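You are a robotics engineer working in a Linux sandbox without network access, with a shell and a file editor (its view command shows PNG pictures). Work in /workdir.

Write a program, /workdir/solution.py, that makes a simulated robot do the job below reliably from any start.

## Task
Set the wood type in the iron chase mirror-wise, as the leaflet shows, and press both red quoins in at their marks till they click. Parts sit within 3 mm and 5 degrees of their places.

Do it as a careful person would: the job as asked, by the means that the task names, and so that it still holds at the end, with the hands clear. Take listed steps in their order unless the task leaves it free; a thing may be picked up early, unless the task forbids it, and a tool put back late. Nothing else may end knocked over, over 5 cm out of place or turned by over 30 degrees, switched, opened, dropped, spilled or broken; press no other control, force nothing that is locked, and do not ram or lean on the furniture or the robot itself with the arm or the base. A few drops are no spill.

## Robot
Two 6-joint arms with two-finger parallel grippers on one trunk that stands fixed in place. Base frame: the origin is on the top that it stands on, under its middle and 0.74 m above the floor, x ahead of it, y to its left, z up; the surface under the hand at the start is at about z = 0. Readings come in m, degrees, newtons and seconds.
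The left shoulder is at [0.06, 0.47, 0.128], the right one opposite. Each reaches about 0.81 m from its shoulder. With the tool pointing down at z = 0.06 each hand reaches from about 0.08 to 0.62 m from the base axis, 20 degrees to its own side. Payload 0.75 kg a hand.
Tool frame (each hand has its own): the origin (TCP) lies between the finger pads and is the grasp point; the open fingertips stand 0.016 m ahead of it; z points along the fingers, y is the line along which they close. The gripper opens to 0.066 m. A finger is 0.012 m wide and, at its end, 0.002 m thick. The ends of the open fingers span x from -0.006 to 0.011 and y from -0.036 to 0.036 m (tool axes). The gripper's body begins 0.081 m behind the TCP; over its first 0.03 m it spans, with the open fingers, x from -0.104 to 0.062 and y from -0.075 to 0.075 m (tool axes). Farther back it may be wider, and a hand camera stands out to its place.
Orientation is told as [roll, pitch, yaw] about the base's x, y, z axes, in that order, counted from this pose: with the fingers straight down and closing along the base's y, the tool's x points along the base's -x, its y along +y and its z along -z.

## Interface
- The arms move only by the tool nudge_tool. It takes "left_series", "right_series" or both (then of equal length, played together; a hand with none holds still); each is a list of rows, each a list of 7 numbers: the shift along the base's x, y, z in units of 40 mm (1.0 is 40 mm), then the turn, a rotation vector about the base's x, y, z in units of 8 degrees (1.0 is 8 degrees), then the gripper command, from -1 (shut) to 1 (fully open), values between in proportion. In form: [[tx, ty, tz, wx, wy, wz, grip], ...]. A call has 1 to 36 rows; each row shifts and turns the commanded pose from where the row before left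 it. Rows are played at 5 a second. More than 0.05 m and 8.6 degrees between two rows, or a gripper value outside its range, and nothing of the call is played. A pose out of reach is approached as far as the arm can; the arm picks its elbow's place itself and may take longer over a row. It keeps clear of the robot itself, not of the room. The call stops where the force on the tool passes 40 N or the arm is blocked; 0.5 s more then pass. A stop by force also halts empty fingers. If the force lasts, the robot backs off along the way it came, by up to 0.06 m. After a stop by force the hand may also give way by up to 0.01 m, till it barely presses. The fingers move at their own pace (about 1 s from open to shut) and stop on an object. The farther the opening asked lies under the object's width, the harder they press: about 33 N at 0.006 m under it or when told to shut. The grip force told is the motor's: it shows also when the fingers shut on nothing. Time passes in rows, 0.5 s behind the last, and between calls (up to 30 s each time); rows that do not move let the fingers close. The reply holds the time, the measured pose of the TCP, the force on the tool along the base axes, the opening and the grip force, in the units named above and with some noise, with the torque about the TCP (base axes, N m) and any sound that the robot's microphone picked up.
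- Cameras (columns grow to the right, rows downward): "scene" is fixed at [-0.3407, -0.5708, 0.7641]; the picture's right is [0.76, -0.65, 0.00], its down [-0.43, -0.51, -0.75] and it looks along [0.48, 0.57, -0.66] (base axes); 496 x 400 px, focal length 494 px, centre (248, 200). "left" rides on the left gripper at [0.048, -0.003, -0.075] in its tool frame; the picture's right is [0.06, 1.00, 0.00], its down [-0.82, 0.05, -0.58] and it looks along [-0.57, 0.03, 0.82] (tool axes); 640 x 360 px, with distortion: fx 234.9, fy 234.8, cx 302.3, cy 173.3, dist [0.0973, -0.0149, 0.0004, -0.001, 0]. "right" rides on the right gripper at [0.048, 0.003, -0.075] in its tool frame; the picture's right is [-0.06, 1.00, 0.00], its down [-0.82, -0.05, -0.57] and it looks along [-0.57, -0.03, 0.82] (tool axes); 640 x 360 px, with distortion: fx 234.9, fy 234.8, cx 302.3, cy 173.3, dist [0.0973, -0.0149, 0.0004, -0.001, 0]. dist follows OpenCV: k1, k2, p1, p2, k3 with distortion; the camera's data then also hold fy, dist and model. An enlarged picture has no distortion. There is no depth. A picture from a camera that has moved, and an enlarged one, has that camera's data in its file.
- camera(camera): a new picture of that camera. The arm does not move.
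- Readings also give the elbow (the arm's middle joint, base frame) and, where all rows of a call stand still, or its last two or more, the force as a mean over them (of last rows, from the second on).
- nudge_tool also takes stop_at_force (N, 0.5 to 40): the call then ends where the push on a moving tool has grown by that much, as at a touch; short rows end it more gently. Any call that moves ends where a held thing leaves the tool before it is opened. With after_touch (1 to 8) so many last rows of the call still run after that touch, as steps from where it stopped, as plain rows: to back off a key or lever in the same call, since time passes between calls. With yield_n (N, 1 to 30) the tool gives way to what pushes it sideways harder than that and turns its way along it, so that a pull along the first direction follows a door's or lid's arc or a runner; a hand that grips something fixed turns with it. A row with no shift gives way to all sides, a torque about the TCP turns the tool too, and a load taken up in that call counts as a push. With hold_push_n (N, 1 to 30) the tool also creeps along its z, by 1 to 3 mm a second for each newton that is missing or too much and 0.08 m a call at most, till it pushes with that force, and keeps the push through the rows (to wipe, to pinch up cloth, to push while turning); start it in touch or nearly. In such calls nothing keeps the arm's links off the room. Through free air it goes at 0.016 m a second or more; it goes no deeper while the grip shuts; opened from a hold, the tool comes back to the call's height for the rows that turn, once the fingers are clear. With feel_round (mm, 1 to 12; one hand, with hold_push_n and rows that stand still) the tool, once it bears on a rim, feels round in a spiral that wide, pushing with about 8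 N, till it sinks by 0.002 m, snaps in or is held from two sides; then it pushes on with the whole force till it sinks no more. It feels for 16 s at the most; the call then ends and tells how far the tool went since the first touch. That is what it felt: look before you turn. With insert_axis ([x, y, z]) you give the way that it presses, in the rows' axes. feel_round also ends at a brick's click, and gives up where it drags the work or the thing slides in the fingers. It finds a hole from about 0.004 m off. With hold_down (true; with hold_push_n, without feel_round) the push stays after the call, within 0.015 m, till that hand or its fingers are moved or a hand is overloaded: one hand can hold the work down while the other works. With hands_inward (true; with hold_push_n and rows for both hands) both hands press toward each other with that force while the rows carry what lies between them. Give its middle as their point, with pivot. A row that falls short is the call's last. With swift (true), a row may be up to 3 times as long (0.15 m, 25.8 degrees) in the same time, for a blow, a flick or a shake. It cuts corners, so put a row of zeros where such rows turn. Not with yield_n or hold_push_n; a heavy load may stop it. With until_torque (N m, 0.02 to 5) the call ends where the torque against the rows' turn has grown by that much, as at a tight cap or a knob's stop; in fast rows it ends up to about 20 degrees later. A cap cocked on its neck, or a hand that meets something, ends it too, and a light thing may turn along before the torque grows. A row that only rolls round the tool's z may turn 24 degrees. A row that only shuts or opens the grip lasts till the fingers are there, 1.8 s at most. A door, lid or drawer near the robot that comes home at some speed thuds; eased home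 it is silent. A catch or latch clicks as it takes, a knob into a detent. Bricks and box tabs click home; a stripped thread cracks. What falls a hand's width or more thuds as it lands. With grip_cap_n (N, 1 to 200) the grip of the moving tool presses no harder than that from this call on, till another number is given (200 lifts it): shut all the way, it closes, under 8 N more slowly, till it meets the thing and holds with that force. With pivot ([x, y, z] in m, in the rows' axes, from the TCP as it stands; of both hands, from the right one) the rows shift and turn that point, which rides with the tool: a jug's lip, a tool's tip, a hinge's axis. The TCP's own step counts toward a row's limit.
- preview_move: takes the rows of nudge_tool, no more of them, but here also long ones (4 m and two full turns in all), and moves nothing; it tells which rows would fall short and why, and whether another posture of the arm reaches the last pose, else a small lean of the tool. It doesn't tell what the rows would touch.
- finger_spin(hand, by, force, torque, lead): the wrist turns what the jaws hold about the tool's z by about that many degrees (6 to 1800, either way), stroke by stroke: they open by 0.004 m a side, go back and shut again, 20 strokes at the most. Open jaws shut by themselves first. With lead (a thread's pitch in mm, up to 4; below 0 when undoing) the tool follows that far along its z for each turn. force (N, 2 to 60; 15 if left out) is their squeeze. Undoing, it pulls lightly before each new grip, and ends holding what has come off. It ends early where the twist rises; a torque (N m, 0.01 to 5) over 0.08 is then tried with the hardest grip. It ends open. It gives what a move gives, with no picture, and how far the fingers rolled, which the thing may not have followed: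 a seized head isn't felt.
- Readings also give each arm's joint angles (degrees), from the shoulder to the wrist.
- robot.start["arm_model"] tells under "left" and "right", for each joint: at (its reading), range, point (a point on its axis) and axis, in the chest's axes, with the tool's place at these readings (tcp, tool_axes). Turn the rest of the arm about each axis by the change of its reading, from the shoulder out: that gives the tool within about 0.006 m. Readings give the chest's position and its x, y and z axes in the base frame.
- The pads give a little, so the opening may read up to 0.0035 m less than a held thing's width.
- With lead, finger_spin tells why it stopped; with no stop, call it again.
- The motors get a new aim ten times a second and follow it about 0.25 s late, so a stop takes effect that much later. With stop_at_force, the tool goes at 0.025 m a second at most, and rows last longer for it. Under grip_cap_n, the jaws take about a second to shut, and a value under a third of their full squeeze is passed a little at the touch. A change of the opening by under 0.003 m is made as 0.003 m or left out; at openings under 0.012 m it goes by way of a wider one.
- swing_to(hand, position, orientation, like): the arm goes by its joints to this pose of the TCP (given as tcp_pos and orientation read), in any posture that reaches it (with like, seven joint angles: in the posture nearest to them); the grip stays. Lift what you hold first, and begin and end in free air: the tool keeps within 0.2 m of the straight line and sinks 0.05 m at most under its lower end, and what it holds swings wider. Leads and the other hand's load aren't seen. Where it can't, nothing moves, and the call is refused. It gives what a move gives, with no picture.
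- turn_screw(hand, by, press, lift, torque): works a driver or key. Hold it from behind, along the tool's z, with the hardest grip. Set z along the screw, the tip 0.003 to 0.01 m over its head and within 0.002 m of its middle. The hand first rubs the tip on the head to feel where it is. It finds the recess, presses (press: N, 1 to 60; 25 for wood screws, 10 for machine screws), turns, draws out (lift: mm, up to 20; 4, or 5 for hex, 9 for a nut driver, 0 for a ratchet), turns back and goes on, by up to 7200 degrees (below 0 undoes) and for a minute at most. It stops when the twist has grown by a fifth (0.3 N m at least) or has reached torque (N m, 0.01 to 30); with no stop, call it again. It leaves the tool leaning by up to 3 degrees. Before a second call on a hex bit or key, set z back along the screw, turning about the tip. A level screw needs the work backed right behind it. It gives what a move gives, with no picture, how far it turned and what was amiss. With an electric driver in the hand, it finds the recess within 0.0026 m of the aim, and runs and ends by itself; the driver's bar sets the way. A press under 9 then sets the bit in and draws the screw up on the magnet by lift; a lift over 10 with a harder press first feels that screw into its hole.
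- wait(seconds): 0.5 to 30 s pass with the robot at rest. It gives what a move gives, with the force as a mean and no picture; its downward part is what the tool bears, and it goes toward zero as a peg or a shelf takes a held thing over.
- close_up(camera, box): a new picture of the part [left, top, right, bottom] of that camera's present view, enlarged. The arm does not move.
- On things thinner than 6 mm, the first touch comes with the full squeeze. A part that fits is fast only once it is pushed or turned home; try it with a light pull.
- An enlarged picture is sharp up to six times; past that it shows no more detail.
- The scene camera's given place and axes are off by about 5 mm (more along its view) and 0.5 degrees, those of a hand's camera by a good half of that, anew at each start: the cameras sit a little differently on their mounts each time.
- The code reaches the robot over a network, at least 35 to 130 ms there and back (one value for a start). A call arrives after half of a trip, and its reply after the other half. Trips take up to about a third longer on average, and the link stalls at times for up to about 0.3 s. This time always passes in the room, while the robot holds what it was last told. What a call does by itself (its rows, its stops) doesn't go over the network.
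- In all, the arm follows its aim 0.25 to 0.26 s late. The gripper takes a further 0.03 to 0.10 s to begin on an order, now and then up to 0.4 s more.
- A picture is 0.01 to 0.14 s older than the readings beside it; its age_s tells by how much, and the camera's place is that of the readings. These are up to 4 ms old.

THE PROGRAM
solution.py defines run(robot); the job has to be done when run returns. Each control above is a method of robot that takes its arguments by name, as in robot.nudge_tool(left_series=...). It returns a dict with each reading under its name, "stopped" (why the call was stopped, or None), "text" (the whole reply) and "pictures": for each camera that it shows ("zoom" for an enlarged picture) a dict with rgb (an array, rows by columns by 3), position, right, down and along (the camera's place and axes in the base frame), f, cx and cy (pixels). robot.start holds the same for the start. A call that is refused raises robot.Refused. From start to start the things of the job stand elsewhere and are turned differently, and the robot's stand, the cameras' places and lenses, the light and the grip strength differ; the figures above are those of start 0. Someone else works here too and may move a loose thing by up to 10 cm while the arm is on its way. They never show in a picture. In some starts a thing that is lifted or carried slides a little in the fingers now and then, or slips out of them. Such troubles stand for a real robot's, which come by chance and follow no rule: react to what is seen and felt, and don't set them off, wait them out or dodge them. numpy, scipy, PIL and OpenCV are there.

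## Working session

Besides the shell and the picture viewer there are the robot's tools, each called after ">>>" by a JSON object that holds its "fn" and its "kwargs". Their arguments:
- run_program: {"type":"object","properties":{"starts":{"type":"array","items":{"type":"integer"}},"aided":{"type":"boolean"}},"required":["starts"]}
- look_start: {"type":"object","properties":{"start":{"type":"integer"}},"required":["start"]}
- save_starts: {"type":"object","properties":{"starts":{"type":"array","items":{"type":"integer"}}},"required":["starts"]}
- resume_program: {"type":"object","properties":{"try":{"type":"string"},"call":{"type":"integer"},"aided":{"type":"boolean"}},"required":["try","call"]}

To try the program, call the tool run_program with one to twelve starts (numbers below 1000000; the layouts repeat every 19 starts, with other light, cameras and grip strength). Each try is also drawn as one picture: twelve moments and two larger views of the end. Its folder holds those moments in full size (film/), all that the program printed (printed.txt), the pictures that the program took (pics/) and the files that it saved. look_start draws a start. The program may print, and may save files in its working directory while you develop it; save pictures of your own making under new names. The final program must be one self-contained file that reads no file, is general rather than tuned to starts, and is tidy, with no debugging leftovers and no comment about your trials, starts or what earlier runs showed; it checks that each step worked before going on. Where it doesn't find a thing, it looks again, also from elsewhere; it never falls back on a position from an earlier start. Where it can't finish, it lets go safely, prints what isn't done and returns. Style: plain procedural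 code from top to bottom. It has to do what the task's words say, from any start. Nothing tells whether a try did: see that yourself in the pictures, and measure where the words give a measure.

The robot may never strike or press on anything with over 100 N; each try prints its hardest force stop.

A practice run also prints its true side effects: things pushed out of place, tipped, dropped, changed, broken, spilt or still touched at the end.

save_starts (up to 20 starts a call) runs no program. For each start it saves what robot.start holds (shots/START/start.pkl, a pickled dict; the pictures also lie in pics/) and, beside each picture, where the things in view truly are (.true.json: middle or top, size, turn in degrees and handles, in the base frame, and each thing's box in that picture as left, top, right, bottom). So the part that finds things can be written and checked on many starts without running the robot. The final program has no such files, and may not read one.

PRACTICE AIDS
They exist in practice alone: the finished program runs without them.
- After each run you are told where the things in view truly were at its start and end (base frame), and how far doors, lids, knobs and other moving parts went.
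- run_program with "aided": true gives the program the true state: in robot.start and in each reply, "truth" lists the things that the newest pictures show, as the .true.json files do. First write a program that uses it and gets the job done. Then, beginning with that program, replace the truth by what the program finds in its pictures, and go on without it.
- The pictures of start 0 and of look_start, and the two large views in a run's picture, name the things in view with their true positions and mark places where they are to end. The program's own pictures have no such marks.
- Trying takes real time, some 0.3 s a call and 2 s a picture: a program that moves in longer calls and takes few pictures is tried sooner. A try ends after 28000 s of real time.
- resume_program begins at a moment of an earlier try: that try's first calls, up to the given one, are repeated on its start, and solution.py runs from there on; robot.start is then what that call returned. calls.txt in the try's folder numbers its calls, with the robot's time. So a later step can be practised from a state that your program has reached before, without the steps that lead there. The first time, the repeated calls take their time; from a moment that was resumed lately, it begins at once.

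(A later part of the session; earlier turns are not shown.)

```bash
cd /workdir; cat src/a_head.py src/b_arm.py
```

```text
"""Sets the wood type in the chase and locks it with the two quoins.

Lengths are in mm, angles in radians, poses are 4 x 4 matrices in the base frame.
The hand's frame lies between the fingertips: x toward its camera, y along the jaws, z up the fingers.
A part's frame lies in the middle of its foot: y along the side that is gripped, z up.
The chase's frame lies in the middle of its floor: x toward the far wall, y to the left.
"""
import re
from types import SimpleNamespace as Record

import cv2
import numpy as np
from scipy.spatial.transform import Rotation

DEG = np.pi / 180
X, Y, Z = np.eye(3)


class Trouble(Exception):
    """A step did not work."""


# ---------------------------------------------------------------- poses

def shift(x=0.0, y=0.0, z=0.0):
    T = np.eye(4)
    T[:3, 3] = x, y, z
    return T


def turn(vector):
    T = np.eye(4)
    T[:3, :3] = cv2.Rodrigues(np.asarray(vector, float))[0]
    return T


def twist(step):
    return shift(*step[:3]) @ turn(step[3:])


def untwist(T):
    return np.r_[T[:3, 3], Rotation.from_matrix(T[:3, :3]).as_rotvec()]


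def inv(T):
    return np.linalg.inv(T)


def apply(T, points):
    return np.asarray(points) @ T[:3, :3].T + T[:3, 3]


def heading(T):
    """The turn of a pose about the vertical."""
    return np.arctan2(-T[0, 1], T[1, 1])


def tilt_of(T):
    return np.arccos(np.clip(T[2, 2], -1, 1))


def apart(A, B):
    """The distance and the angle between two poses."""
    step = untwist(inv(A) @ B)
    return np.linalg.norm(step[:3]), np.linalg.norm(step[3:])


def sigmas(x, y, z, roll, pitch, yaw):
    """How far a pose may be off, given in mm and degrees, as columns of twists."""
    return np.diag([x, y, z, roll * DEG, pitch * DEG, yaw * DEG])


def carried(T, spread):
    """The twists of one frame as those of another, in which it has the pose T."""
    spin = T[:3, :3] @ spread[3:]
    return np.r_[T[:3, :3] @ spread[:3] + np.cross(T[:3, 3], spin.T).T, spin]


# ---------------------------------------------------------------- the arms

LINKS = ((0, 0, 0), (0, 0, 0), (59.55, 0, 300), (0, 0, 300), (0, 0, 0), (0, 0, 0))
AXES = (Z, Y, Y, Z, Y, Z)
PALM = 199.8                                            # from the wrist to the TCP
TIPS = shift(3.67, 0, 16.35) @ turn(np.pi * X)          # the hand's frame in the tool's
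LOWEST = np.array([-172, -100, 28, -172, 8, -172]) * DEG
HIGHEST = np.array([172, 67, 174, 172, 123, 172]) * DEG
STIFFNESS = np.array([150, 265, 227, 78, 140, 10.4]) * 1000       # N mm a radian
OPEN = 66.0

# What keeps a joint off its aim, as first guesses that every move improves: an error in the
# tracked aim (6), friction (6), sag of shoulder and elbow, shoulder friction that grows with load.
LAG = np.r_[np.zeros(6), 0.16, 0.5, 0.38, 0.12, 0.18, 0.17, 0.183, 0.115, 0.088]
LAG_DOUBT = np.r_[8, 8, 8, 1.5, 1.5, 1.5, 0.05, 0.2, 0.1, 0.04, 0.05, 0.05, 0.02, 0.03, 0.02] ** 2
AIM_LOST = np.r_[LAG_DOUBT[:6], np.zeros(9)]
LAG_DRIFT = np.r_[0.15, 0.15, 0.2, 0.02, 0.02, 0.02, np.zeros(9)] ** 2
AIM_NOISE = np.r_[0.55, 0.55, 0.55, 0.14, 0.14, 0.14] ** 2


def joint_frames(arm, q):
    frames = [shift(*arm.shoulder)]
    for link, axis, angle in zip(LINKS, AXES, q):
        frames.append(frames[-1] @ shift(*link) @ turn(axis * angle))
    return frames[1:]


def tool_at(arm, q):
    return joint_frames(arm, q)[-1] @ shift(z=PALM)


def jacobian(arm, q):
    frames = joint_frames(arm, q)
    axes = np.array([T[:3, :3] @ axis for T, axis in zip(frames, AXES)])
    levers = apply(frames[-1], PALM * Z) - np.array([T[:3, 3] for T in frames])
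    return np.r_[np.cross(axes, levers).T, axes.T]


def joints_for(arm, tool):
    """The joint angles that put the tool there, or as near as the arm reaches."""
    wrist = apply(tool, -PALM * Z) - arm.shoulder
    upper, fore = np.linalg.norm(LINKS[2]), np.linalg.norm(LINKS[3])
    kink = np.arctan2(LINKS[2][0], LINKS[2][2])
    bend = np.arccos(np.clip((wrist @ wrist - upper ** 2 - fore ** 2) / (2 * upper * fore), -1, 1))
    waist = np.arctan2(wrist[1], wrist[0])
    lean = (np.arctan2(np.hypot(*wrist[:2]), wrist[2]) - kink
            - np.arctan2(fore * np.sin(bend), upper + fore * np.cos(bend)))
    R = (turn(Z * waist) @ turn(Y * (lean + bend + kink))).T @ tool
    return np.array([waist, lean, bend + kink, np.arctan2(R[1, 2], R[0, 2]),
                     np.arccos(np.clip(R[2, 2], -1, 1)), np.arctan2(R[2, 1], -R[2, 0])])


def hand_at(arm, q):
    """Where the hand truly is when the joints read q."""
    return tool_at(arm, q + arm.offset) @ TIPS


def joints_to(arm, hand):
    """What the joints read when the hand truly is there."""
    return joints_for(arm, hand @ inv(TIPS)) - arm.offset


def in_range(arm, q, margin=0):
    """Whether the joints keep this far from their ends, and the elbow within the room that it has to its side."""
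    waist, lean = (q + arm.offset)[:2]
    elbow = arm.shoulder[1] + np.sin(waist) * (LINKS[2][0] * np.cos(lean) + LINKS[2][2] * np.sin(lean))
    return bool(np.all((q > LOWEST + margin) & (q < HIGHEST - margin)) and arm.side * elbow < arm.elbow_room)


def within_reach(arm, hand):
    return in_range(arm, joints_to(arm, hand))


def read_tool(arm, reply):
    T = shift(*np.array(reply[arm.name + '_tcp_pos']) * 1000)
    T[:3, :3] = Rotation.from_euler('xyz', reply[arm.name + '_orientation'], degrees=True).as_matrix()
    return T @ turn(np.pi * Y)


def take_readings(arm, reply):
    arm.q = joints_for(arm, read_tool(arm, reply))
    arm.hand = hand_at(arm, arm.q)
    arm.width = reply[arm.name + '_width'] * 1000


def new_arm(robot, name, side, sounds):
    arm = Record(robot=robot, name=name, side=side, shoulder=np.array([60, 470 * side, 128.0]),
                 offset=np.zeros(6), lag=LAG.copy(), doubt=np.diag(LAG_DOUBT),
                 elbow_room=550, opening=OPEN, force=np.zeros(3), sounds=sounds, load=None)
    take_readings(arm, robot.start)
    arm.aim = read_tool(arm, robot.start)
    arm.told_mount = inv(arm.aim @ TIPS) @ told_camera(robot.start['pictures'][name])
    arm.mount = arm.told_mount
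    return arm


def lag_terms(arm, q, way):
    """Degrees by which each joint rests off its aim, for each unit of the entries of LAG."""
    frames = joint_frames(arm, q)
    outward = frames[0][:3, 0]
    elbow, wrist = ((frames[k][:3, 3] - arm.shoulder) @ outward / 1000 for k in (2, 3))
    tilt = 0.67 * frames[5][:3, 2] @ outward
    load = 7.36 * elbow + 11.8 * wrist + tilt
    terms = np.zeros((6, len(LAG)))
    terms[:, :6] = np.linalg.inv(jacobian(arm, q)) @ sigmas(1, 1, 1, 1, 1, 1) / DEG
    terms[:, 6:12] = -np.diag(way)
    terms[1, 12], terms[2, 13], terms[1, 14] = load, 11.8 * (wrist - elbow) + tilt, -way[1] * abs(load)
    return terms


def learn_lag(arm, way):
    """After a move through free air: a Kalman step on the joints that were sliding."""
    sliding = np.abs(way) > 0.9
    terms = lag_terms(arm, arm.q, way)[sliding]
    miss = (arm.q - joints_for(arm, arm.aim))[sliding] / DEG - terms @ arm.lag
    arm.doubt += np.diag(LAG_DRIFT)
    scatter = (terms @ arm.doubt @ terms.T + terms[:, :6] * AIM_NOISE @ terms[:, :6].T
               + 0.05 ** 2 * np.eye(len(miss)))
    if miss @ np.linalg.solve(scatter, miss) > 45:
        arm.doubt += np.diag(AIM_LOST) / 4
        return
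    gain = arm.doubt @ terms.T @ np.linalg.inv(scatter)
    arm.lag += gain @ miss
    arm.doubt -= gain @ terms @ arm.doubt


def rows_for(arm, aims, longest=1):
    rows = []
    for before, aim in zip([arm.aim] + aims, aims):
        step = np.r_[(aim[:3, 3] - before[:3, 3]) / 40, untwist(aim @ inv(before))[3:] / (8 * DEG)]
        count = max(1, int(np.ceil(max(np.linalg.norm(step[:3]), np.linalg.norm(step[3:])) / longest)))
        rows += [[float(v) for v in (*step / count, 2 * arm.opening / OPEN - 1)]] * count
    return rows


def play(arm, aims):
    """Sends the tool's aim through these poses."""
    rows = rows_for(arm, aims)
    for first in range(0, len(rows), 36):
        try:
            reply = arm.robot.nudge_tool(**{arm.name + '_series': rows[first:first + 36]})
        except arm.robot.Refused as refusal:
            raise Trouble('a move of the %s arm was refused: %s' % (arm.name, refusal))
        arm.aim = aims[-1]
        take_readings(arm, reply)
        arm.sounds += re.findall('snap|pop', str(reply.get('heard')))
        if reply['stopped'] or 'out of reach' in reply['text']:
            arm.aim, arm.force = read_tool(arm, reply), np.zeros(3)
            arm.doubt += np.diag(AIM_LOST)
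            raise Trouble('the %s arm was stopped: %s' % (arm.name, reply['stopped'] or 'out of reach'))


def path(arm, start, goal, speed, effort=0):
    """Joint readings, one a row, on a way that runs evenly in radius, bearing and height."""
    first, last = joints_to(arm, start), joints_to(arm, goal)
    ends = np.array([T[:3, 3] - arm.shoulder for T in (start, goal)])
    polar = np.c_[np.hypot(ends[:, 0], ends[:, 1]), np.arctan2(ends[:, 1], ends[:, 0]), ends[:, 2]]
    length = max(np.linalg.norm(ends[1] - ends[0]), 220 * apart(start, goal)[1], 220 * abs(last[5] - first[5]))
    steps = []
    for t in np.linspace(0, 1, int(max(length / (0.2 * speed), min(effort, 5))) + 2)[1:]:
        radius, bearing, height = polar[0] + t * (polar[1] - polar[0])
        hand = hand_at(arm, first + t * (last - first))
        hand[:3, 3] = arm.shoulder + (radius * np.cos(bearing), radius * np.sin(bearing), height)
        steps.append(joints_to(arm, hand))
    return steps


def give(arm, q, force):
    """How far the joints' aims must lie beyond q for the fingertips to press with this force."""
    lever = (tool_at(arm, q) @ TIPS - tool_at(arm, q))[:3, 3]
    return jacobian(arm, q).T @ np.r_[force, np.cross(lever, force)] / STIFFNESS


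def move(arm, goal, speed=150, force=None):
    """Moves the hand there, leading each joint by its friction and sag.

    With a force (N, base axes), the hand is expected to touch something and presses on it so hard.
    """
    if not within_reach(arm, goal):
        raise Trouble('a place is out of the reach of the %s arm' % arm.name)
    touching = force is not None
    force = np.array(force if touching else (0, 0, 0), float)
    steps = [arm.q] + path(arm, arm.hand, goal, speed, np.linalg.norm(force - arm.force))
    steps = np.array([q + give(arm, q, f) for q, f in zip(steps, np.linspace(arm.force, force, len(steps)))])
    ways = np.tanh(np.diff(steps, axis=0) * min(len(steps) - 1, 4) / (0.08 * DEG))
    way = ways[-1]
    rows = [(steps[0], ways[0])] + list(zip(steps[1:], ways)) + [(steps[-1], way)] * 2
    aims = [tool_at(arm, q - lag_terms(arm, q, w) @ arm.lag * DEG) for q, w in rows]
    eased = tool_at(arm, steps[-1] - lag_terms(arm, steps[-1], way * (1, 0, 0, 1, 1, 1)) @ arm.lag * DEG)
    arm.force = force
    play(arm, aims + [aims[-1] if touching else eased])
    if not touching:
        arm.aim = aims[-1]
        learn_lag(arm, way)
        arm.aim = shift(*eased[:3, 3] + arm.lag[:3]) @ turn(arm.lag[3:6] * DEG) @ shift(*-eased[:3, 3]) @ eased
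        arm.lag[:6] = 0


def settle(arm, goal, within=1.2, speed=60):
    """Moves there through free air, and again while the readings lie too far off."""
    for _ in range(4):
        move(arm, goal, speed)
        distance, angle = apart(arm.hand, goal)
        if distance < within and angle < 0.45 * within * DEG:
            return
    if distance > 4:
        raise Trouble('something is in the way of the %s hand' % arm.name)


def ease_off(arm, weight):
    """Takes the aim back to the hand, which friction holds where it is, and leaves it this weight (N)."""
    arm.force = -weight * Z
    q = arm.q + give(arm, arm.q, arm.force)
    play(arm, [tool_at(arm, q - lag_terms(arm, q, np.zeros(6)) @ arm.lag * DEG)] * 3)


def set_jaws(arm, opening):
    arm.opening = min(opening, OPEN)
    play(arm, [arm.aim])
```

```bash
cd /workdir; cat src/c_see.py src/d_chase.py
```

```text
# ---------------------------------------------------------------- pictures

# One finger of the shut hand: a pointed prism, and the bow behind it.
FINGER = ([(4.97, 0, 0), (4.97, 1.94, 0), (-4.97, 0, 0), (-4.97, 1.94, 0),
           (16.8, 6, 60), (16.8, 28.9, 60), (-31.9, 7.6, 75), (-31.9, 35.7, 75)],
          [(16, 5.5, 54), (16, 24, 54), (26, 7, 61), (26, 24, 61), (27, 8, 74), (27, 24, 74),
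           (18, 8, 84), (18, 30, 84), (-30, 8, 80), (-30, 30, 80)])
FINGER_EDGES = np.array([[(4.97, 1.84, 0), (13.1, 20.46, 41.35)], [(-4.97, -0.1, 0), (-28.77, 6.6, 66.35)],
                         [(4.97, -0.1, 0), (-4.97, -0.1, 0)]])


def tones(rgb):
    """Lightness, warmth and greenness, on a scale that depends little on the light."""
    return np.log(rgb + np.float32(50)) @ np.float32([(16.7, 35, -17.5), (16.7, 0, 35), (16.7, -35, -17.5)])


def told_camera(picture):
    T = shift(*np.array(picture['position']) * 1000)
    T[:3, :3] = Rotation.from_matrix(np.array([picture[k] for k in ('right', 'down', 'along')]).T).as_matrix()
    return T


def project(view, points):
    """Pixels of points that are given in the camera's frame."""
    depth = np.maximum(points[..., 2], 1.0)
    x, y = points[..., 0] / depth, points[..., 1] / depth
    k1, k2, p1, p2 = view.dist[:4]
    r = np.minimum(x * x + y * y, 4.0)
    swell = 1 + k1 * r + k2 * r * r
    x, y = x * swell + 2 * p1 * x * y + p2 * (r + 2 * x * x), y * swell + p1 * (r + 2 * y * y) + 2 * p2 * x * y
    return np.stack([x, y], -1) * view.focal + view.centre


def finger_mask(view, arm):
    mask = np.zeros(view.rgb.shape[:2], np.uint8)
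    margin = int(1.6 * view.focal[0] / 100) + 1
    for side in (1, -1):
        for hull in FINGER:
            corners = (np.array(hull) + Y * arm.width / 2) * (1, side, 1)
            lines = corners[:, None] + np.linspace(0, 1, 12)[:, None, None, None] * (corners - corners[:, None])
            pixels = project(view, apply(inv(arm.mount), lines.reshape(-1, 3)))
            cv2.fillConvexPoly(mask, cv2.convexHull(pixels.clip(-5000, 5000).astype(np.int32)), 1)
    return cv2.dilate(mask, cv2.getStructuringElement(cv2.MORPH_ELLIPSE, (2 * margin + 1,) * 2)) > 0


def new_view(arm, picture):
    """A picture with its camera; one that is enlarged more than twice is shrunk to that."""
    shrink = min(1.0, 480 / picture['f'])
    rgb = cv2.resize(picture['rgb'], None, fx=shrink, fy=shrink, interpolation=cv2.INTER_AREA)
    view = Record(rgb=rgb, dist=picture.get('dist', (0, 0, 0, 0)), arm=arm,
                  focal=np.array([picture['f'], picture.get('fy', picture['f'])]) * shrink,
                  centre=np.array([picture['cx'], picture['cy']]) * shrink - 0.5)
    view.q = joints_for(arm, told_camera(picture) @ inv(arm.told_mount) @ inv(TIPS))
    view.hand = hand_at(arm, view.q)
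    view.camera = view.hand @ arm.mount
    view.tones = tones(rgb)
    view.covered = finger_mask(view, arm)
    return view


def look(arm, around=None):
    """A picture from the hand's camera, enlarged round these points if any are given."""
    if around is None:
        view = arm.lens = new_view(arm, arm.robot.camera(camera=arm.name)['pictures'][arm.name])
    else:
        pixels = project(arm.lens, apply(inv(arm.hand @ arm.mount), around))
        size = np.array(arm.lens.rgb.shape[1::-1])
        half = size / 2 * np.clip((np.ptp(pixels, axis=0) / size).max(), 1 / 4, 1)
        middle = np.clip((pixels.min(0) + pixels.max(0)) / 2, half, size - half)
        box = [float(v) for v in (*middle - half, *middle + half)]
        view = new_view(arm, arm.robot.close_up(camera=arm.name, box=box)['pictures']['zoom'])
    arm.q, arm.hand = view.q, view.hand
    return view


# ---------------------------------------------------------------- edge models
# A model has a bevel, solids (convex, as planes) that hide things, and marks: points on its edges,
# each with the edge's direction and the normals of the two faces that meet there.
# Where it gleams, the rim of its upper face shows more clearly than its outline.

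TRUENESS = 0.2          # how far a model's edges may be from the true ones
BLEED = 0.032           # how much the light side of a soft edge spreads into the dark one


def rect(x0, x1, y0, y1):
    return [(x0, y0), (x1, y0), (x1, y1), (x0, y1)]


def new_model(solids, marks, bevel=0, gleams=False, **more):
    return Record(solids=solids, marks=marks, bevel=bevel, gleams=gleams, **more)


def moved(T, solid):
    normals = solid[:, :3] @ T[:3, :3].T
    return np.c_[normals, solid[:, 3] + normals @ T[:3, 3]]


def prism(outline, low, high, T=np.eye(4)):
    """A solid from an anticlockwise outline, with its upper, lower and upright edges."""
    outline = np.array(outline, float)
    side = np.roll(outline, -1, 0) - outline
    normals = np.c_[side[:, 1], -side[:, 0], 0 * side[:, 0]] / np.linalg.norm(side, axis=1)[:, None]
    foot, top = (np.c_[outline, np.full(len(outline), z)] for z in (low, high))
    up = np.tile(Z, (len(outline), 1))
    solid = np.r_[np.c_[normals, (normals * foot).sum(1)], [(0, 0, 1, high), (0, 0, -1, -low)]]
    edges = np.array([np.stack([top, np.roll(top, -1, 0), normals, up], 1),
                      np.stack([foot, np.roll(foot, -1, 0), normals, -up], 1),
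                      np.stack([foot, top, normals, np.roll(normals, 1, 0)], 1)]) @ T[:3, :3].T
    edges[:, :, :2] += T[:3, 3]
    return moved(T, solid), edges


def marks_on(edges, step):
    marks = []
    for start, end, one, other in edges:
        length = np.linalg.norm(end - start)
        count = max(1, round(length / step))
        marks += [(start + (k + 0.5) / count * (end - start), (end - start) / length, one, other)
                  for k in range(count)]
    return np.array(marks)


def hidden(points, eye, solids):
    result = np.zeros(len(points), bool)
    for solid in solids:
        here = points @ solid[:, :3].T - solid[:, 3] + 0.1
        there = solid[:, :3] @ eye - solid[:, 3] + 0.1
        crossing = here / np.where(here == there, 1, here - there)
        enters = np.where((here > 0) & (there <= 0), crossing, 0).max(1)
        leaves = np.where((here <= 0) & (there > 0), crossing, 1).min(1)
        result |= (enters < leaves) & ~((here > 0) & (there > 0)).any(1)
    return result


def in_sight(view, points):
    """Which points (base frame) fall into the picture, clear of the fingers."""
    local = apply(inv(view.camera), points)
    pixels = project(view, local)
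    inside = ((local[..., 2] > 20) & (np.hypot(local[..., 0], local[..., 1]) < 1.6 * local[..., 2])
              & (pixels > 3).all(-1) & (pixels < np.array(view.rgb.shape[1::-1]) - 4).all(-1))
    u, v = pixels[inside].astype(int).T
    inside[inside] = ~view.covered[v, u]
    return inside


def visible_marks(view, model, T, others=()):
    """The marks that the view shows, each moved to where the eye sees its bevelled edge."""
    eye = apply(inv(T), view.camera[:3, 3])
    marks = model.marks[in_sight(view, apply(T, model.marks[:, 0]))]
    toward = (eye - marks[:, 0]) / np.linalg.norm(eye - marks[:, 0], axis=1)[:, None]
    facing = (toward[:, None] * marks[:, 2:]).sum(2)
    shown = ((facing.max(1) > 0.05) & ~hidden(marks[:, 0], eye, model.solids)
             & ~hidden(apply(T, marks[:, 0]), view.camera[:3, 3], others))
    share = np.where(facing.min(1) > 0, 0.5, abs(facing[:, 0]) > abs(facing[:, 1]))
    upward = marks[:, 2:] @ T[2, :3] * model.gleams
    share = np.where(upward.max(1) > 0.7, upward.argmax(1), share)[:, None]
    marks[:, 0] -= model.bevel * (share * marks[:, 2] + (1 - share) * marks[:, 3])
    return marks[shown]


def across(view, T, marks):
    """The marks' pixels and the directions across their edges in the picture."""
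    local = inv(view.camera) @ T
    pixels = project(view, apply(local, marks[:, 0]))
    along = project(view, apply(local, marks[:, 0] + 0.1 * marks[:, 1])) - pixels
    return pixels, along[:, ::-1] * (1, -1) / (np.linalg.norm(along, axis=1)[:, None] + 1e-9)


def nearby_edges(view, pixels, normals, reach):
    """The four strongest edges across each pixel: how far off they lie, and how sure they are."""
    steps = np.arange(-reach - 1.5, reach + 1.6, 0.5)
    profile = 0
    for aside in (-2, -1, 0, 1, 2):
        at = ((pixels + aside * normals[:, ::-1] * (-1, 1))[:, None] + steps[:, None] * normals[:, None])
        profile += cv2.remap(view.tones, at.astype(np.float32), None, cv2.INTER_LINEAR,
                             borderMode=cv2.BORDER_REPLICATE) / 5
    rise = profile[:, 2:] - profile[:, :-2]
    slope = np.linalg.norm(rise, axis=2)
    before, here, after = slope[:, :-2], slope[:, 1:-1], slope[:, 2:]
    softness = 0.25 / np.maximum(2 * here - after - before, 1e-6)
    bleed = BLEED * rise[:, 1:-1, 0] * np.clip(softness * here - 0.3, 0, 1.2)
    place = steps[2:-2] + softness * (after - before) + bleed
    power = np.where((here > before) & (here >= after), here, 0)
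    best = np.argsort(-power, 1)[:, :4]
    return np.take_along_axis(place, best, 1), np.clip((np.take_along_axis(power, best, 1) - 0.9) / 2, 0, 1)


def fit(view, model, guess, spread, reaches=(8, 4, 2), others=(), start=None):
    """Lays the model's edges on the picture's, from a guess that may be off by the spread.

    Gives the pose, the share of the visible marks that found an edge, and the number of those.
    """
    z = np.zeros(spread.shape[1]) if start is None else start
    for reach in reaches:
        T = guess @ twist(spread @ z)
        marks = visible_marks(view, model, T, others)
        if len(marks) < 6:
            return Record(pose=T, share=0.0, hits=0.0, count=0.0, strain=0.0, marks=marks)
        pixels, normals = across(view, T, marks)
        places, power = nearby_edges(view, pixels, normals, reach)

        def drift(pose):
            return ((project(view, apply(inv(view.camera) @ pose, marks[:, 0])) - pixels) * normals).sum(1)

        J = np.stack([drift(T @ twist(0.01 * column)) * 100 for column in spread.T], 1)
        scale = view.focal[0] / np.linalg.norm(apply(T, marks[:, 0]) - view.camera[:3, 3], axis=1).mean()
        for sigma in np.geomspace(0.6 * reach, max(1.1 if model.gleams else 0.5, 0.15 * reach, TRUENESS * scale), 6):
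            gaps = places - drift(guess @ twist(spread @ z))[:, None]
            likely = power * np.exp(-0.5 * (gaps / sigma) ** 2)
            weights = likely / (likely.sum(1, keepdims=True) + 0.2) / (4 * sigma ** 2)
            z = z + np.linalg.solve(J.T @ (J * weights.sum(1)[:, None]) + np.eye(len(z)),
                                    J.T @ (weights * gaps).sum(1) - z)
    hit = likely.max(1)
    clear = np.where(model.gleams & ((marks[:, 2:] @ T[2, :3]).max(1) < 0.7), 0.2, 1)
    return Record(pose=guess @ twist(spread @ z), share=hit @ clear / clear.sum(), hits=hit @ clear,
                  count=clear.sum(), strain=z @ z, marks=marks, hit=hit)


def merit(found):
    return found.hits - 0.4 * found.count - found.strain


def edge_maps(image, blur):
    """For eight directions: how near each pixel is to an edge that runs across that direction."""
    image = cv2.GaussianBlur(tones(image), (0, 0), 0.8)
    slopes = np.array([cv2.Sobel(image, -1, 1, 0), cv2.Sobel(image, -1, 0, 1)]) / 8
    gx, gy = np.take_along_axis(slopes, (slopes ** 2).sum(0).argmax(2)[None, ..., None], 3)[..., 0]
    power, angle = np.clip((np.hypot(gx, gy) - 0.6) / 1.8, 0, 1), np.arctan2(gy, gx)
    disc = cv2.getStructuringElement(cv2.MORPH_ELLIPSE, (2 * int(blur / 2) + 1,) * 2)
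    return np.array([cv2.GaussianBlur(cv2.dilate(power * np.cos(angle - k * np.pi / 8) ** 16, disc), (0, 0), 0.6 * blur)
                     for k in range(8)])


def direction_index(normals):
    return np.round(np.arctan2(normals[..., 1], normals[..., 0]) / np.pi * 8).astype(int) % 8


def search(view, model, guess, spread, blur=6, others=()):
    """Like fit, for a rough guess: tries thousands of poses and fits the most promising ones."""
    marks = visible_marks(view, model, guess, others)
    marks = marks[::max(1, len(marks) // 150)]
    if len(marks) < 6:
        return fit(view, model, guess, spread, others=others)
    maps = np.where(view.covered, 0.15, edge_maps(view.rgb, blur))
    maps = np.pad(maps, ((0, 0), (1, 1), (1, 1)), constant_values=0.15)
    draws = np.random.default_rng(0).normal(size=(4000, spread.shape[1])) * 1.1
    steps = draws @ spread.T
    points = np.einsum('kij,nj->kni', Rotation.from_rotvec(steps[:, 3:]).as_matrix(), marks[:, 0]) + steps[:, None, :3]
    pixels = project(view, apply(inv(view.camera) @ guess, points)) + 1.5
    u, v = pixels.clip(0, np.array(maps.shape[:0:-1]) - 1).astype(int).transpose(2, 0, 1)
    scores = maps[direction_index(across(view, guess, marks)[1]), v, u].mean(1)
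    fits = [fit(view, model, guess, spread, (2 * blur, 8, 4, 2), others, draws[k]) for k in np.argsort(-scores)[:6]]
    return max(fits, key=merit)


def from_above(view, box, height, step):
    """The picture laid flat on the level plane at this height, and where it shows that plane."""
    x, y = np.meshgrid(np.arange(box[0], box[1], step), np.arange(box[2], box[3], step))
    points = np.stack([x, y, np.full(x.shape, height)], -1)
    pixels = project(view, apply(inv(view.camera), points)).astype(np.float32)
    return cv2.remap(view.rgb, pixels, None, cv2.INTER_LINEAR).astype(np.float32), in_sight(view, points)


# ---------------------------------------------------------------- the chase

FLOOR = 12.0                    # its floor above the table
DEPTH, BREADTH, WALL = 61.2, 86.45, 10.0        # half its inside, and the height of its walls
LUG_END, LUG_HEIGHT, MARK = -52.5, 6.7, 45.1


def chase_model():
    solids = [prism(outline, -1, WALL)[0] for outline in (
        rect(DEPTH, 77.5, -102.65, 102.65), rect(-77.5, -DEPTH - 1.6, -102.65, 102.65),
        rect(-77.5, 77.5, BREADTH, 102.65), rect(-77.5, 77.5, -102.65, -BREADTH))]
    inner = prism(rect(-DEPTH, DEPTH, -BREADTH, BREADTH), 0, WALL)[1]
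    inner[:, :, 2] *= -1
    inner[0, 3, :2, 0] -= 1.6
    outer = prism(rect(-77.5, 77.5, -102.65, 102.65), 0, WALL)[1]
    for edges in (inner, outer):
        edges[1, :, 3] = edges[1, :, 2]
    plate, rim = prism(rect(-82.5, 82.5, -120, 120), -FLOOR, 0)
    solids.append(plate)
    edges = [*inner[:2], *outer[:2], *rim[:2]]
    for y in (-71.3, -18.8, 18.8, 71.3):
        lug, corners = prism(rect(-DEPTH, LUG_END, y - 3.8, y + 3.8), 0, LUG_HEIGHT)
        solids.append(lug)
        edges.append(corners[1, :3])
    for y in (-45.35, 45.35):
        edges.append(prism([(-74.1, y + 5.33), (-74.1, y - 5.33), (-64.5, y)], WALL - 1, WALL + 0.1)[1][0])
    return new_model(solids, marks_on(np.concatenate(edges), 3))


CHASE = chase_model()
SURROUNDS = [prism(outline, 0, WALL)[0] for outline in (
    rect(DEPTH, 900, -900, 900), rect(-900, -DEPTH, -900, 900),
    rect(-900, 900, BREADTH, 900), rect(-900, 900, -900, -BREADTH))]
REST = (5, 280, 150)
# Bearing, radius, roll and lean of the views that cover the table; in none does an arm stand far out to its side.
STATIONS = ((6, 290, 45, -20), (6, 170, 45, 0), (24, 170, -45, 0), (24, 170, 0, -20), (54, 170, 0, -20),
            (96, 230, 90, -20), (78, 290, -90, 0), (84, 320, -90, 0), (72, 350, 0, 0), (54, 380, -90, 0),
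            (48, 470, -90, 0), (42, 470, -90, 0), (42, 470, 45, 0), (42, 470, 90, 0), (24, 380, 0, 0),
            (6, 380, 45, 0), (12, 320, 0, 0), (-6, 410, -90, -20))


def upright(x, y, z, yaw):
    return shift(x, y, z) @ turn(Z * yaw)


def station(arm, bearing, radius, height, roll=0):
    """A hand pose in the arm's own terms: degrees toward the middle, distance, height, degrees of roll."""
    angle = -arm.side * bearing * DEG
    return upright(arm.shoulder[0] + radius * np.cos(angle), arm.shoulder[1] + radius * np.sin(angle),
                   height, angle + np.pi + arm.side * roll * DEG)


def calibrate_camera(arm):
    """Finds how the camera sits on the hand, from the outline of the fingers."""
    for bearing in (5, 25, 45):
        move(arm, station(arm, bearing, 280, 150))
        view = look(arm)
        view.covered[:] = False
        edges = [((start + Y * arm.width / 2) * (1, side, 1), (end + Y * arm.width / 2) * (1, side, 1), Z, X)
                 for side in (1, -1) for start, end in FINGER_EDGES]
        fingers = new_model([], marks_on(edges, 0.7))
        found = search(view, fingers, view.hand, carried(arm.mount, sigmas(2.5, 2.5, 3, 0.6, 0.6, 0.6)))
        if found.share > 0.8:
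            arm.mount = inv(found.pose) @ view.camera
            return
    raise Trouble('the %s camera does not show its fingers' % arm.name)


def spot_chase(view):
    """The likeliest pose of the chase in a wide view: a dark frame on a lighter table."""
    box, step = (120, 480, -330, 330), 4
    image, seen = from_above(view, box, FLOOR + WALL, step)
    if seen.sum() < 2000:
        return 0, None
    dark = np.clip(1.4 - 2 * image.mean(2) / np.percentile(image[seen], 65), -0.5, 0.7) * seen
    x, y = np.meshgrid(*[np.arange(-42, 43) * step] * 2)
    best = (0, None)
    for yaw in np.arange(-28, 29, 4) * DEG:
        along, aside = x * np.cos(yaw) + y * np.sin(yaw), y * np.cos(yaw) - x * np.sin(yaw)
        outside = np.maximum(abs(along) - DEPTH, abs(aside) - BREADTH)
        frame = (abs(outside - 8) < 8) * 1.0 - (abs(outside - 44) < 8) * 0.7
        scores = cv2.filter2D(dark, -1, frame, borderType=cv2.BORDER_CONSTANT)
        row, column = np.unravel_index(scores.argmax(), scores.shape)
        if scores.max() > best[0]:
            best = scores.max(), upright(box[0] + column * step, box[2] + row * step, FLOOR, yaw)
    return best


def seek_chase(view, guess, doubt):
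    """Fits the chase in a view whose own pose may be off by doubt (mm)."""
    return search(view, CHASE, guess, carried(inv(guess) @ view.hand, sigmas(1, 1, 1, 0.25, 0.25, 0.25) * doubt))


def add_sighting(job, view, found):
    """Learns from a fit of the chase, if it is a good one."""
    if found.share < 0.5 or len(found.marks) < 250:
        return False
    if not job.sightings:
        job.chase = upright(*found.pose[:2, 3], FLOOR, heading(found.pose))
    job.sightings.append((view.arm, view.q, inv(view.hand) @ found.pose))
    solve_offsets(job)
    return True


def find_chase(job):
    spots = sorted(((*spot_chase(view), view) for view in job.views), key=lambda spot: -spot[0])
    fits = [(view, seek_chase(view, guess, 9)) for score, guess, view in spots[:8] if score > 0]
    if not fits or not add_sighting(job, *max(fits, key=lambda one: merit(one[1]))):
        raise Trouble('the chase is not to be seen')


def solve_offsets(job):
    """The errors of the joint readings and the chase's pose that best explain all sightings of it."""
    def misses(x):
        chase = upright(x[0], x[1], FLOOR, x[2] * DEG)
        result = []
        for arm, q, seen in job.sightings:
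            offset = x[3:9] if arm.side > 0 else x[9:]
            hand = tool_at(arm, q + offset * DEG) @ TIPS
            result.append(untwist(inv(hand) @ chase @ inv(seen)) / np.diag(sigmas(0.6, 0.6, 0.6, 0.2, 0.2, 0.2)))
        return np.array(result)

    x = np.r_[job.chase[:2, 3], heading(job.chase) / DEG, job.arms[0].offset / DEG, job.arms[1].offset / DEG]
    prior = np.diag(np.r_[0, 0, 0, np.full(12, 1 / 1.5 ** 2)])
    for trust in (1e4, 1e2, 12, 12):
        miss = misses(x)
        J = np.stack([(misses(x + 0.01 * unit) - miss).ravel() * 100 for unit in np.eye(len(x))], 1)
        weights = np.repeat(1 / (1 + (miss ** 2).sum(1) / trust), 6)
        x -= np.linalg.solve(J.T @ (J * weights[:, None]) + prior, J.T @ (weights * miss.ravel()) + prior @ x)
    job.chase = upright(x[0], x[1], FLOOR, x[2] * DEG)
    for arm, offset in zip(job.arms, (x[3:9], x[9:])):
        arm.offset = offset * DEG
        arm.hand = hand_at(arm, arm.q)
    for view in job.views:
        view.hand = hand_at(view.arm, view.q)
        view.camera = view.hand @ view.arm.mount


def calibrate_arm(job, arm, beside):
    """Looks at the chase from several sides to learn how the joint readings err."""
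    line = job.chase[:3, 3] - arm.shoulder
    distance, bearing = np.hypot(*line[:2]), -arm.side * np.arctan2(line[1], line[0]) / DEG
    count = 0
    for short, aside, height, roll in ((60, 0, 170, 0), (170, 8, 160, -25), (90, -8, 130, 45), (30, 3, 120, 110),
                                       (20, 0, 110, -100), (0, 0, 90, -25), (110, 0, 120, 10), (40, 5, 140, -50)):
        hand = station(arm, bearing + aside - beside, min(distance - short, 530), height, roll)
        line = hand[:3, 3] - job.chase[:3, 3]
        lean = np.cross(Z, line / np.linalg.norm(line)) * 0.6
        hand[:3, :3] = turn(lean)[:3, :3] @ hand[:3, :3]
        if within_reach(arm, hand):
            move(arm, hand)
            view = look(arm)
            count += add_sighting(job, view, seek_chase(view, job.chase, max(11 - 5 * count, 3)))
    move(arm, station(arm, *REST))
    if count < 3:
        raise Trouble('the %s camera does not make out the chase' % arm.name)


def survey(arm, aside):
    """Wide views that together show the arm's half of the table."""
    views = []
    for bearing, radius, roll, lean in STATIONS:
        hand = station(arm, bearing + aside, radius, 180, roll) @ turn(Y * lean * DEG)
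        if within_reach(arm, hand):
            move(arm, hand, 200)
            views.append(look(arm))
    move(arm, station(arm, *REST))
    return views
```

```bash
cd /workdir; cat src/e_parts.py
```

```text
# ---------------------------------------------------------------- the parts

# Each letter's block width, then the loops of its raised face as seen from above, in tenths of a mm.
LETTERS = {
    '&': (35.7, '94 181 48 199 18 201 -12 199 -42 192 -60 184 -80 169 -98 139 -101 119 -100 99 -94 80 -78 55 '
                '-33 19 -62 -31 -87 -4 -118 19 -164 -29 -143 -46 -125 -63 -102 -100 -159 -197 -47 -198 -33 -177 '
                '-13 -189 15 -199 40 -202 70 -201 99 -194 134 -173 158 -136 165 -87 162 -57 150 -24 136 -3 117 14 '
                '91 31 122 89 128 118 121 152 110 169',
          '53 -34 62 -61 64 -96 61 -121 55 -134 38 -143 23 -144 5 -134 -2 -123',
          '10 145 22 138 23 127 16 103 0 75 -12 91 -16 106 -16 121 -12 136 0 145'),
    'E': (22.4, '98 200 98 -200 -98 -200 -98 -123 2 -123 2 -31 -88 -31 -88 46 2 46 2 122 -93 122 -93 200'),
    'I': (13.8, '55 200 55 -200 -55 -200 -55 200'),
    'K': (33.5, '153 200 153 -200 37 -200 37 -13 -28 -200 -153 -200 -74 18 -140 200 -20 200 37 43 37 200'),
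    'N': (32.4, '-148 201 -30 201 -30 10 23 201 148 201 148 -201 30 -201 30 -3 -28 -201 -148 -201'),
    'O': (30.9, '0 201 -42 199 -71 191 -99 178 -114 166 -127 150 -138 122 -141 87 -141 -87 -138 -122 -127 -150 '
                '-114 -166 -99 -178 -71 -191 -42 -199 0 -201 42 -199 71 -191 99 -178 114 -166 127 -150 138 -122 '
                '141 -87 141 87 138 122 127 150 114 166 99 178 71 191 42 199',
          '0 128 14 125 22 117 26 105 26 -105 22 -117 14 -125 0 -128 -14 -125 -22 -117 -26 -105 -26 105 -22 117 '
          '-14 125'),
    'P': (27.9, '125 201 125 -201 23 -201 23 -42 -35 -42 -60 -37 -83 -28 -102 -12 -116 14 -124 48 -126 83 -121 123 '
                '-113 147 -101 169 -82 185 -59 195 -20 201',
          '23 127 23 31 -3 33 -16 40 -20 49 -23 74 -21 104 -15 118 -8 124'),
    'R': (29.5, '134 201 134 -201 23 -201 23 -18 -1 -20 -11 -23 -18 -37 -18 -201 -125 -201 -125 -38 -121 -23 '
                '-110 -5 -91 9 -110 24 -120 35 -128 53 -133 93 -130 123 -125 148 -117 166 -108 178 -91 190 -63 199 '
                '-38 201',
          '23 126 23 53 -9 54 -17 59 -24 73 -25 98 -21 118 -12 126'),
    'S': (26.3, '20 201 -15 200 -40 197 -76 181 -88 171 -101 150 -110 126 -114 84 -17 84 -17 113 -8 125 1 128 11 127 '
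                '20 123 25 114 23 99 13 83 -68 16 -93 -9 -109 -34 -116 -58 -118 -83 -114 -118 -102 -156 -75 -185 '
                '-52 -195 -33 -200 17 -200 52 -194 75 -184 100 -160 112 -133 116 -113 117 -50 23 -50 22 -106 18 -120 '
                '10 -126 -5 -128 -14 -125 -23 -108 -22 -88 -13 -59 8 -37 85 26 108 58 116 87 116 117 104 155 95 167 '
                '77 184 45 197'),
    'T': (24.8, '-110 201 110 201 110 124 50 124 50 -201 -50 -201 -50 124 -110 124')}
BEVEL, TYPE_LENGTH, SHOULDER, TYPE_HEIGHT = 0.6, 42.0, 20.0, 23.0


def new_kind(name, colour, size, solids, marks, half_turns, bevel=BEVEL):
    """A kind of part; it looks the same after a half turn about each of the given axes."""
    half = np.array(size) / 2
    middle = shift(z=half[2])
    outline = rect(-half[0], half[0], -half[1], half[1])
    return new_model(solids, marks, bevel, colour == 'grey', name=name, colour=colour, size=np.array(size),
                     long=size[0] > 60, middle=middle, box=prism(outline, 0, size[2])[0],
                     corners=np.array([(x, y, z) for x, y in outline for z in (0, size[2])]),
                     turns=[np.eye(4)] + [middle @ turn(axis * np.pi) @ inv(middle) for axis in half_turns])


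def plain_kind(name, colour, width, length, height):
    solid, edges = prism(rect(-width / 2, width / 2, -length / 2, length / 2), 0, height)
    return new_kind(name, colour, (width, length, height), [solid], marks_on(np.concatenate(edges), 1), (Z, X, Y),
                    0.28 if colour == 'grey' else BEVEL)


def letter_kind(letter):
    width, *loops = LETTERS[letter]
    loops = [np.array(loop.split(), float).reshape(-1, 2) / 10 for loop in loops]
    face = np.concatenate([prism(loop, 0, TYPE_HEIGHT + BEVEL)[1][0] for loop in loops])
    face[:, 2] = Z
    hull = cv2.approxPolyDP(cv2.convexHull(loops[0].astype(np.float32)), 0.3, True)[:, 0]
    body = plain_kind(letter, 'wood', width, TYPE_LENGTH, SHOULDER)
    return new_kind('letter ' + letter, 'wood', (width, TYPE_LENGTH, TYPE_HEIGHT),
                    body.solids + [prism(hull, SHOULDER, TYPE_HEIGHT)[0]], np.r_[body.marks, marks_on(face, 1)],
                    [Z] * (letter in 'IO'))


def quoin_kind():
    profile = [(-6.4, 0), (6.4, 0), (8, 6), (8, 21), (7, 22), (-7, 22), (-8, 21), (-8, 6)]
    solid, edges = prism(profile, -22, 22, turn(X * np.pi / 2))
    return new_kind('quoin', 'red', (16, 44, 22), [solid], marks_on(np.concatenate(edges), 1), [Z], 0)


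TYPE = {letter: letter_kind(letter) for letter in LETTERS}
WIDE, NARROW = (plain_kind(name + ' spacer', 'grey', width, TYPE_LENGTH, 16)
                for name, width in (('wide', 25.5), ('narrow', 16.3)))
THIN, THICK = (plain_kind(name + ' reglet', 'wood', 171.8, width, 16)
               for name, width in (('thin', 8.4), ('thick', 12.6)))
QUOIN = quoin_kind()
KINDS = [*TYPE.values(), WIDE, NARROW, THIN, THICK, QUOIN]

# The rows of the forme from left to right, as the leaflet shows them from above.
FIRST_ROW = [TYPE['&'], WIDE, *(TYPE[letter] for letter in 'STOP')]
SECOND_ROW = [NARROW, *(TYPE[letter] for letter in 'STNIRP')]


def middle_of(kind, pose):
    return (pose @ kind.middle)[:3, 3]


def grounded(kind, pose, level=0):
    """The pose moved up or down till the part touches this level."""
    return shift(z=level - apply(pose, kind.corners)[:, 2].min()) @ pose


def ways_to_lie(kind, tumbled):
    """The part standing on the origin: upright, and on those other faces that come into question."""
    turns = [0 * Y] + [Y * np.pi / 2] * (tumbled or kind is QUOIN)
    if tumbled:
        turns += [X * np.pi / 2] + [Y * np.pi] * (len(kind.turns) < 4)
        turns += [-Y * np.pi / 2, -X * np.pi / 2] * (len(kind.turns) < 2)
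    return [grounded(kind, turn(vector) @ inv(kind.middle)) for vector in turns]


def looseness(kind, pose, level, height, tilt, yaw):
    """How far a part's pose may be off, told in the base's axes about the part's middle."""
    return carried(inv(pose) @ shift(*middle_of(kind, pose)), sigmas(level, level, height, tilt, tilt, yaw))


def fit_part(view, kind, guess, spread, others=(), reach=3.0):
    """Fits a part, seeking its edges up to reach (mm) from where they are guessed."""
    scale = view.focal[0] / np.linalg.norm(middle_of(kind, guess) - view.camera[:3, 3])
    found = fit(view, kind, guess, spread, np.geomspace(max(4, reach * scale), max(2, 0.6 * scale), 4).round(), others)
    found.kind = kind
    return found


# ---------------------------------------------------------------- what else stands on the table

def column(radius, low, high, T):
    angles = np.arange(8) * np.pi / 4
    return prism(np.c_[np.cos(angles), np.sin(angles)] * radius * 1.05, low, high, T)[0]


def leaflet_model():
    sheet = turn(Y * 30 * DEG) @ turn(-Y * np.pi / 2) @ turn(-Z * np.pi / 2)
    edges = np.concatenate([prism(outline, -1, 0, sheet)[1][0] for outline in (
        rect(-210, 210, 0, 297), [(-196, 26), (-83, 13), (-74, 87), (-185, 99)],
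        [(-61, 38), (54, 26), (61, 100), (-53, 112)], rect(73, 196, 22, 106))])
    tent = prism([(0, 0), (297, 0), (148, 257)], -222, 222, turn(X * np.pi / 2))[0]
    return new_model([], marks_on(edges, 4), tent=tent)


LEAFLET = leaflet_model()
TRUNK = [column(43, 0, 50, np.eye(4)), column(24, 0, 500, shift(z=24) @ turn(-Y * 14 * DEG))] + [
    column(radius, 0, height, shift(60, y)) for y in (470, -470) for radius, height in ((96, 22), (62, 170))]


def grown(solids, margin):
    return [solid + (0, 0, 0, margin) for solid in solids]


def find_leaflet(job):
    """Seeks the leaflet behind the chase; where the views do not agree on it, all that ground is kept clear."""
    def support(pose):
        return sum(merit(fit(view, LEAFLET, pose, sigmas(3, 3, 1.5, 0.3, 0.5, 0.7), (6, 4, 2))) for view in views)

    guess = upright(job.chase[0, 3] + 240, job.chase[1, 3] / 2, 0, 0)
    views = sorted(job.views, key=lambda view: -len(visible_marks(view, LEAFLET, guess)))[:10]
    best = max((search(view, LEAFLET, guess, sigmas(16, 50, 1.5, 0.2, 0.5, 6), 8).pose for view in views), key=support)
    job.leaflet = (moved(best, LEAFLET.tent) if support(best) > 100
                   else prism(rect(-10, 300, -300, 300), 0, 260, guess)[0])


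def solids_of(parts):
    return [moved(part.pose, part.kind.box) for part in parts]


def part_points(kind):
    x, y = (np.linspace(-size / 2, size / 2, int(size / 12) + 2) for size in kind.size[:2])
    return np.stack(np.meshgrid(x, y, (0, kind.size[2])), -1).reshape(-1, 3)


def overlap(part, other):
    """Whether two parts would take up the same room."""
    return any((apply(inv(b.pose) @ a.pose, a.kind.middle[:3, 3] + (part_points(a.kind) - a.kind.middle[:3, 3])
                      * (1 - 6 / a.kind.size)) @ b.kind.box[:, :3].T < b.kind.box[:, 3]).all(1).any()
               for a, b in ((part, other), (other, part)))


def fixtures(job):
    return TRUNK + [job.leaflet] + [moved(job.chase, solid) for solid in CHASE.solids]


# ---------------------------------------------------------------- finding the parts

PLANE = 12          # the height at which pictures are laid flat, above what the parts lie on


def bare(view, points, solids):
    """Which of these points the view shows with none of the solids before or behind them."""
    eye = view.camera[:3, 3]
    return ~hidden(eye + (points - eye) * (eye[2] / (eye[2] - points[:, 2:])), eye, solids)


def patches(view, known, level):
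    """What a view shows on this level that is neither bare ground nor one of the known solids."""
    eye = view.camera[:3, 3]
    box = (max(eye[0] - 260, -34), min(eye[0] + 260, 620), max(eye[1] - 260, -620), min(eye[1] + 260, 620))
    image, seen = from_above(view, box, level + PLANE, 1)
    if seen.sum() < 5000:
        return []
    inner = cv2.erode(seen.astype(np.uint8), np.ones((9, 9))) > 0
    image = np.log(image + 8)
    image -= np.median(image[seen], axis=0)
    light = image.mean(2)
    warmth = image[..., 0] - image[..., 2]
    ground = cv2.medianBlur(np.clip(np.where(seen, light, 0) * 100 + 128, 0, 255).astype(np.uint8), 71) / 100 - 1.28
    masks = {'warm': seen & (warmth > 0.26) & (light > -1.7),
             'grey': cv2.erode(np.uint8(seen & (abs(warmth) < 0.13) & (light > ground + 0.12)), np.ones((7, 7))) > 0}
    result = []
    for colour, mask in masks.items():
        points = np.c_[box[0] + columns, box[2] + rows, np.full(len(rows), level + PLANE)]
        free = bare(view, points, known)
        mask[rows[~free], columns[~free]] = False
        count, labels = cv2.connectedComponents(cv2.dilate(mask.astype(np.uint8), np.ones((9, 9))))
        for label in range(1, count):
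            own = free & (labels[rows, columns] == label)
            if own.sum() < 60 or np.ptp(points[own], axis=0).max() > (100 if colour == 'grey' else 260):
                continue
            red, green, blue = image[rows[own], columns[own]].mean(0)
            cut = (~inner[labels == label]).mean()
            result.append(Record(view=view, points=points[own], size=own.sum(),
                                 colour=colour if colour == 'grey' else 'red' if red + blue > 2 * green + 0.35 else 'wood',
                                 rank=np.hypot(*(points[own].mean(0) - eye)[:2]) + 150 * (cut > 0) + 400 * cut
                                 + 1000 * (colour == 'grey')))
    return result


def match(view, kinds, points, level, fallen, others):
    """Fits of those kinds and poses of a part, lying on this level, that suit the picture round the given points.

    The fallen kind may lie on any of its faces.
    """
    eye, middle = view.camera[:3, 3], np.round(points.mean(0))
    spots = cv2.convexHull(np.round((points - middle)[:, :2] / 2).clip(-99, 99).astype(np.int32) + 100)
    spots = 2 * (np.argwhere(cv2.fillConvexPoly(np.zeros((200, 200), np.uint8), spots, 1))[:, ::-1] - 100)
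    size = abs(spots).max() + 110
    image, seen = from_above(view, (middle[0] - size, middle[0] + size, middle[1] - size, middle[1] + size),
                             level + PLANE, 1)
    maps = np.where(seen, edge_maps(image, 2.5) - 0.4, 0)
    guesses = []
    for kind in kinds:
        sparse = Record(**{**vars(kind), 'marks': kind.marks[::3]})
        for rest in ways_to_lie(kind, kind is fallen):
            tries = []
            for yaw in np.arange(0, 2 * np.pi, 6 / kind.size.max()):
                T = upright(middle[0], middle[1], level, yaw) @ rest
                marks = visible_marks(view, sparse, T)
                ends = apply(T, np.stack([marks[:, 0], marks[:, 0] + marks[:, 1]])) - eye
                flat = (eye + ends * (level + PLANE - eye[2]) / ends[..., 2:] - middle)[..., :2]
                u, v = (np.round(flat[0]).astype(int) + spots[:, None] + size).clip(0, 2 * size - 1).transpose(2, 0, 1)
                scores = maps[direction_index((flat[1] - flat[0])[:, ::-1] * (1, -1)), v, u].sum(1)
                tries.append((scores.max(), yaw, shift(*spots[scores.argmax()]) @ T))
            _, yaw, _ = best = max(tries, key=lambda one: one[0])
            reverse = max((one for one in tries if np.cos(one[1] - yaw) < 0), key=lambda one: one[0])
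            guesses += [(score, kind, T) for score, _, T in (best, reverse)]
    guesses.sort(key=lambda guess: -guess[0])
    return sorted((fit_part(view, kind, T, looseness(kind, T, 2.5, 2, 0.5, 4), others)
                   for rank, (_, kind, T) in enumerate(guesses) if rank < 10 or kind is fallen), key=merit)


def convincing(view, found):
    """Whether a fit lies on enough edges and, for a spacer, on a light grey face."""
    if found.share < 0.55 or found.hits < 1.2 * found.kind.size[:2].sum():
        return False
    if found.kind.colour != 'grey':
        return True
    middle = middle_of(found.kind, found.pose)
    face, table = (np.log(np.median(image[seen], axis=0) + 8) if seen.any() else np.zeros(3) for image, seen in (
        from_above(view, (middle[0] - half, middle[0] + half, middle[1] - half, middle[1] + half),
                   apply(found.pose, found.kind.corners)[:, 2].max(), half / 12) for half in (6, 60)))
    return (face - table).mean() > 0.05 and np.ptp(face - table) < 0.13


def recognise(job, views, points, kinds, level, fallen):
    """The part that best explains what several views show at one spot, or None."""
    others = solids_of(job.parts)
    best, rivals = Record(merit=0), {}
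    for guess in [found for view in views[:2] for found in match(view, kinds, points, level, fallen, others)[-4:]]:
        kind, pose = guess.kind, grounded(guess.kind, guess.pose, level)
        fits = [fit_part(view, kind, pose, looseness(kind, pose, 2.5, 1.5, 0.5, 2), others, 4) for view in views]
        total = sum(map(merit, fits))
        rivals[kind.name] = max(total, rivals.get(kind.name, total))
        good = [found for view, found in zip(views, fits) if convincing(view, found)]
        if good and total > best.merit:
            part = Record(kind=kind, pose=grounded(kind, good[0].pose, level), sure=False, barred=False, slot=None,
                          merit=total, rivals=rivals)
            best = best if any(overlap(part, other) for other in job.parts) else part
    return best if best.merit > 0 else None


def find_parts(job, views, fallen=None, level=0):
    """Adds the parts, not yet known, that these views show on the table; or a fallen one on the chase's floor."""
    known = [moved(job.chase, solid) for solid in SURROUNDS] if level else grown(fixtures(job), 9)
    waiting = sorted((patch for view in views for patch in patches(view, known, level)
                      if not level or patch.colour == fallen.colour), key=lambda patch: patch.rank)
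    while True:
        for patch in waiting:
            patch.points = patch.points[bare(patch.view, patch.points, grown(solids_of(job.parts), 7))]
        waiting = [patch for patch in waiting if len(patch.points) >= np.clip(0.25 * patch.size, 60, 300)]
        if not waiting:
            return
        first = waiting[0]
        alike = [first] + [patch for patch in waiting[1:] if patch.colour == first.colour
                           and np.linalg.norm(patch.points - first.points.mean(0), axis=1).min() < 14][:2]
        points = np.concatenate([patch.points for patch in alike])
        long = np.ptp(points, axis=0).max() > 60
        kinds = [kind for kind in KINDS if kind.colour == first.colour and (long or not kind.long)]
        part = recognise(job, [patch.view for patch in alike], points, [fallen] if level else kinds, level, fallen)
        if part:
            job.parts.append(part)
        else:
            for patch in alike[:2]:
                patch.points = patch.points[:0]
```

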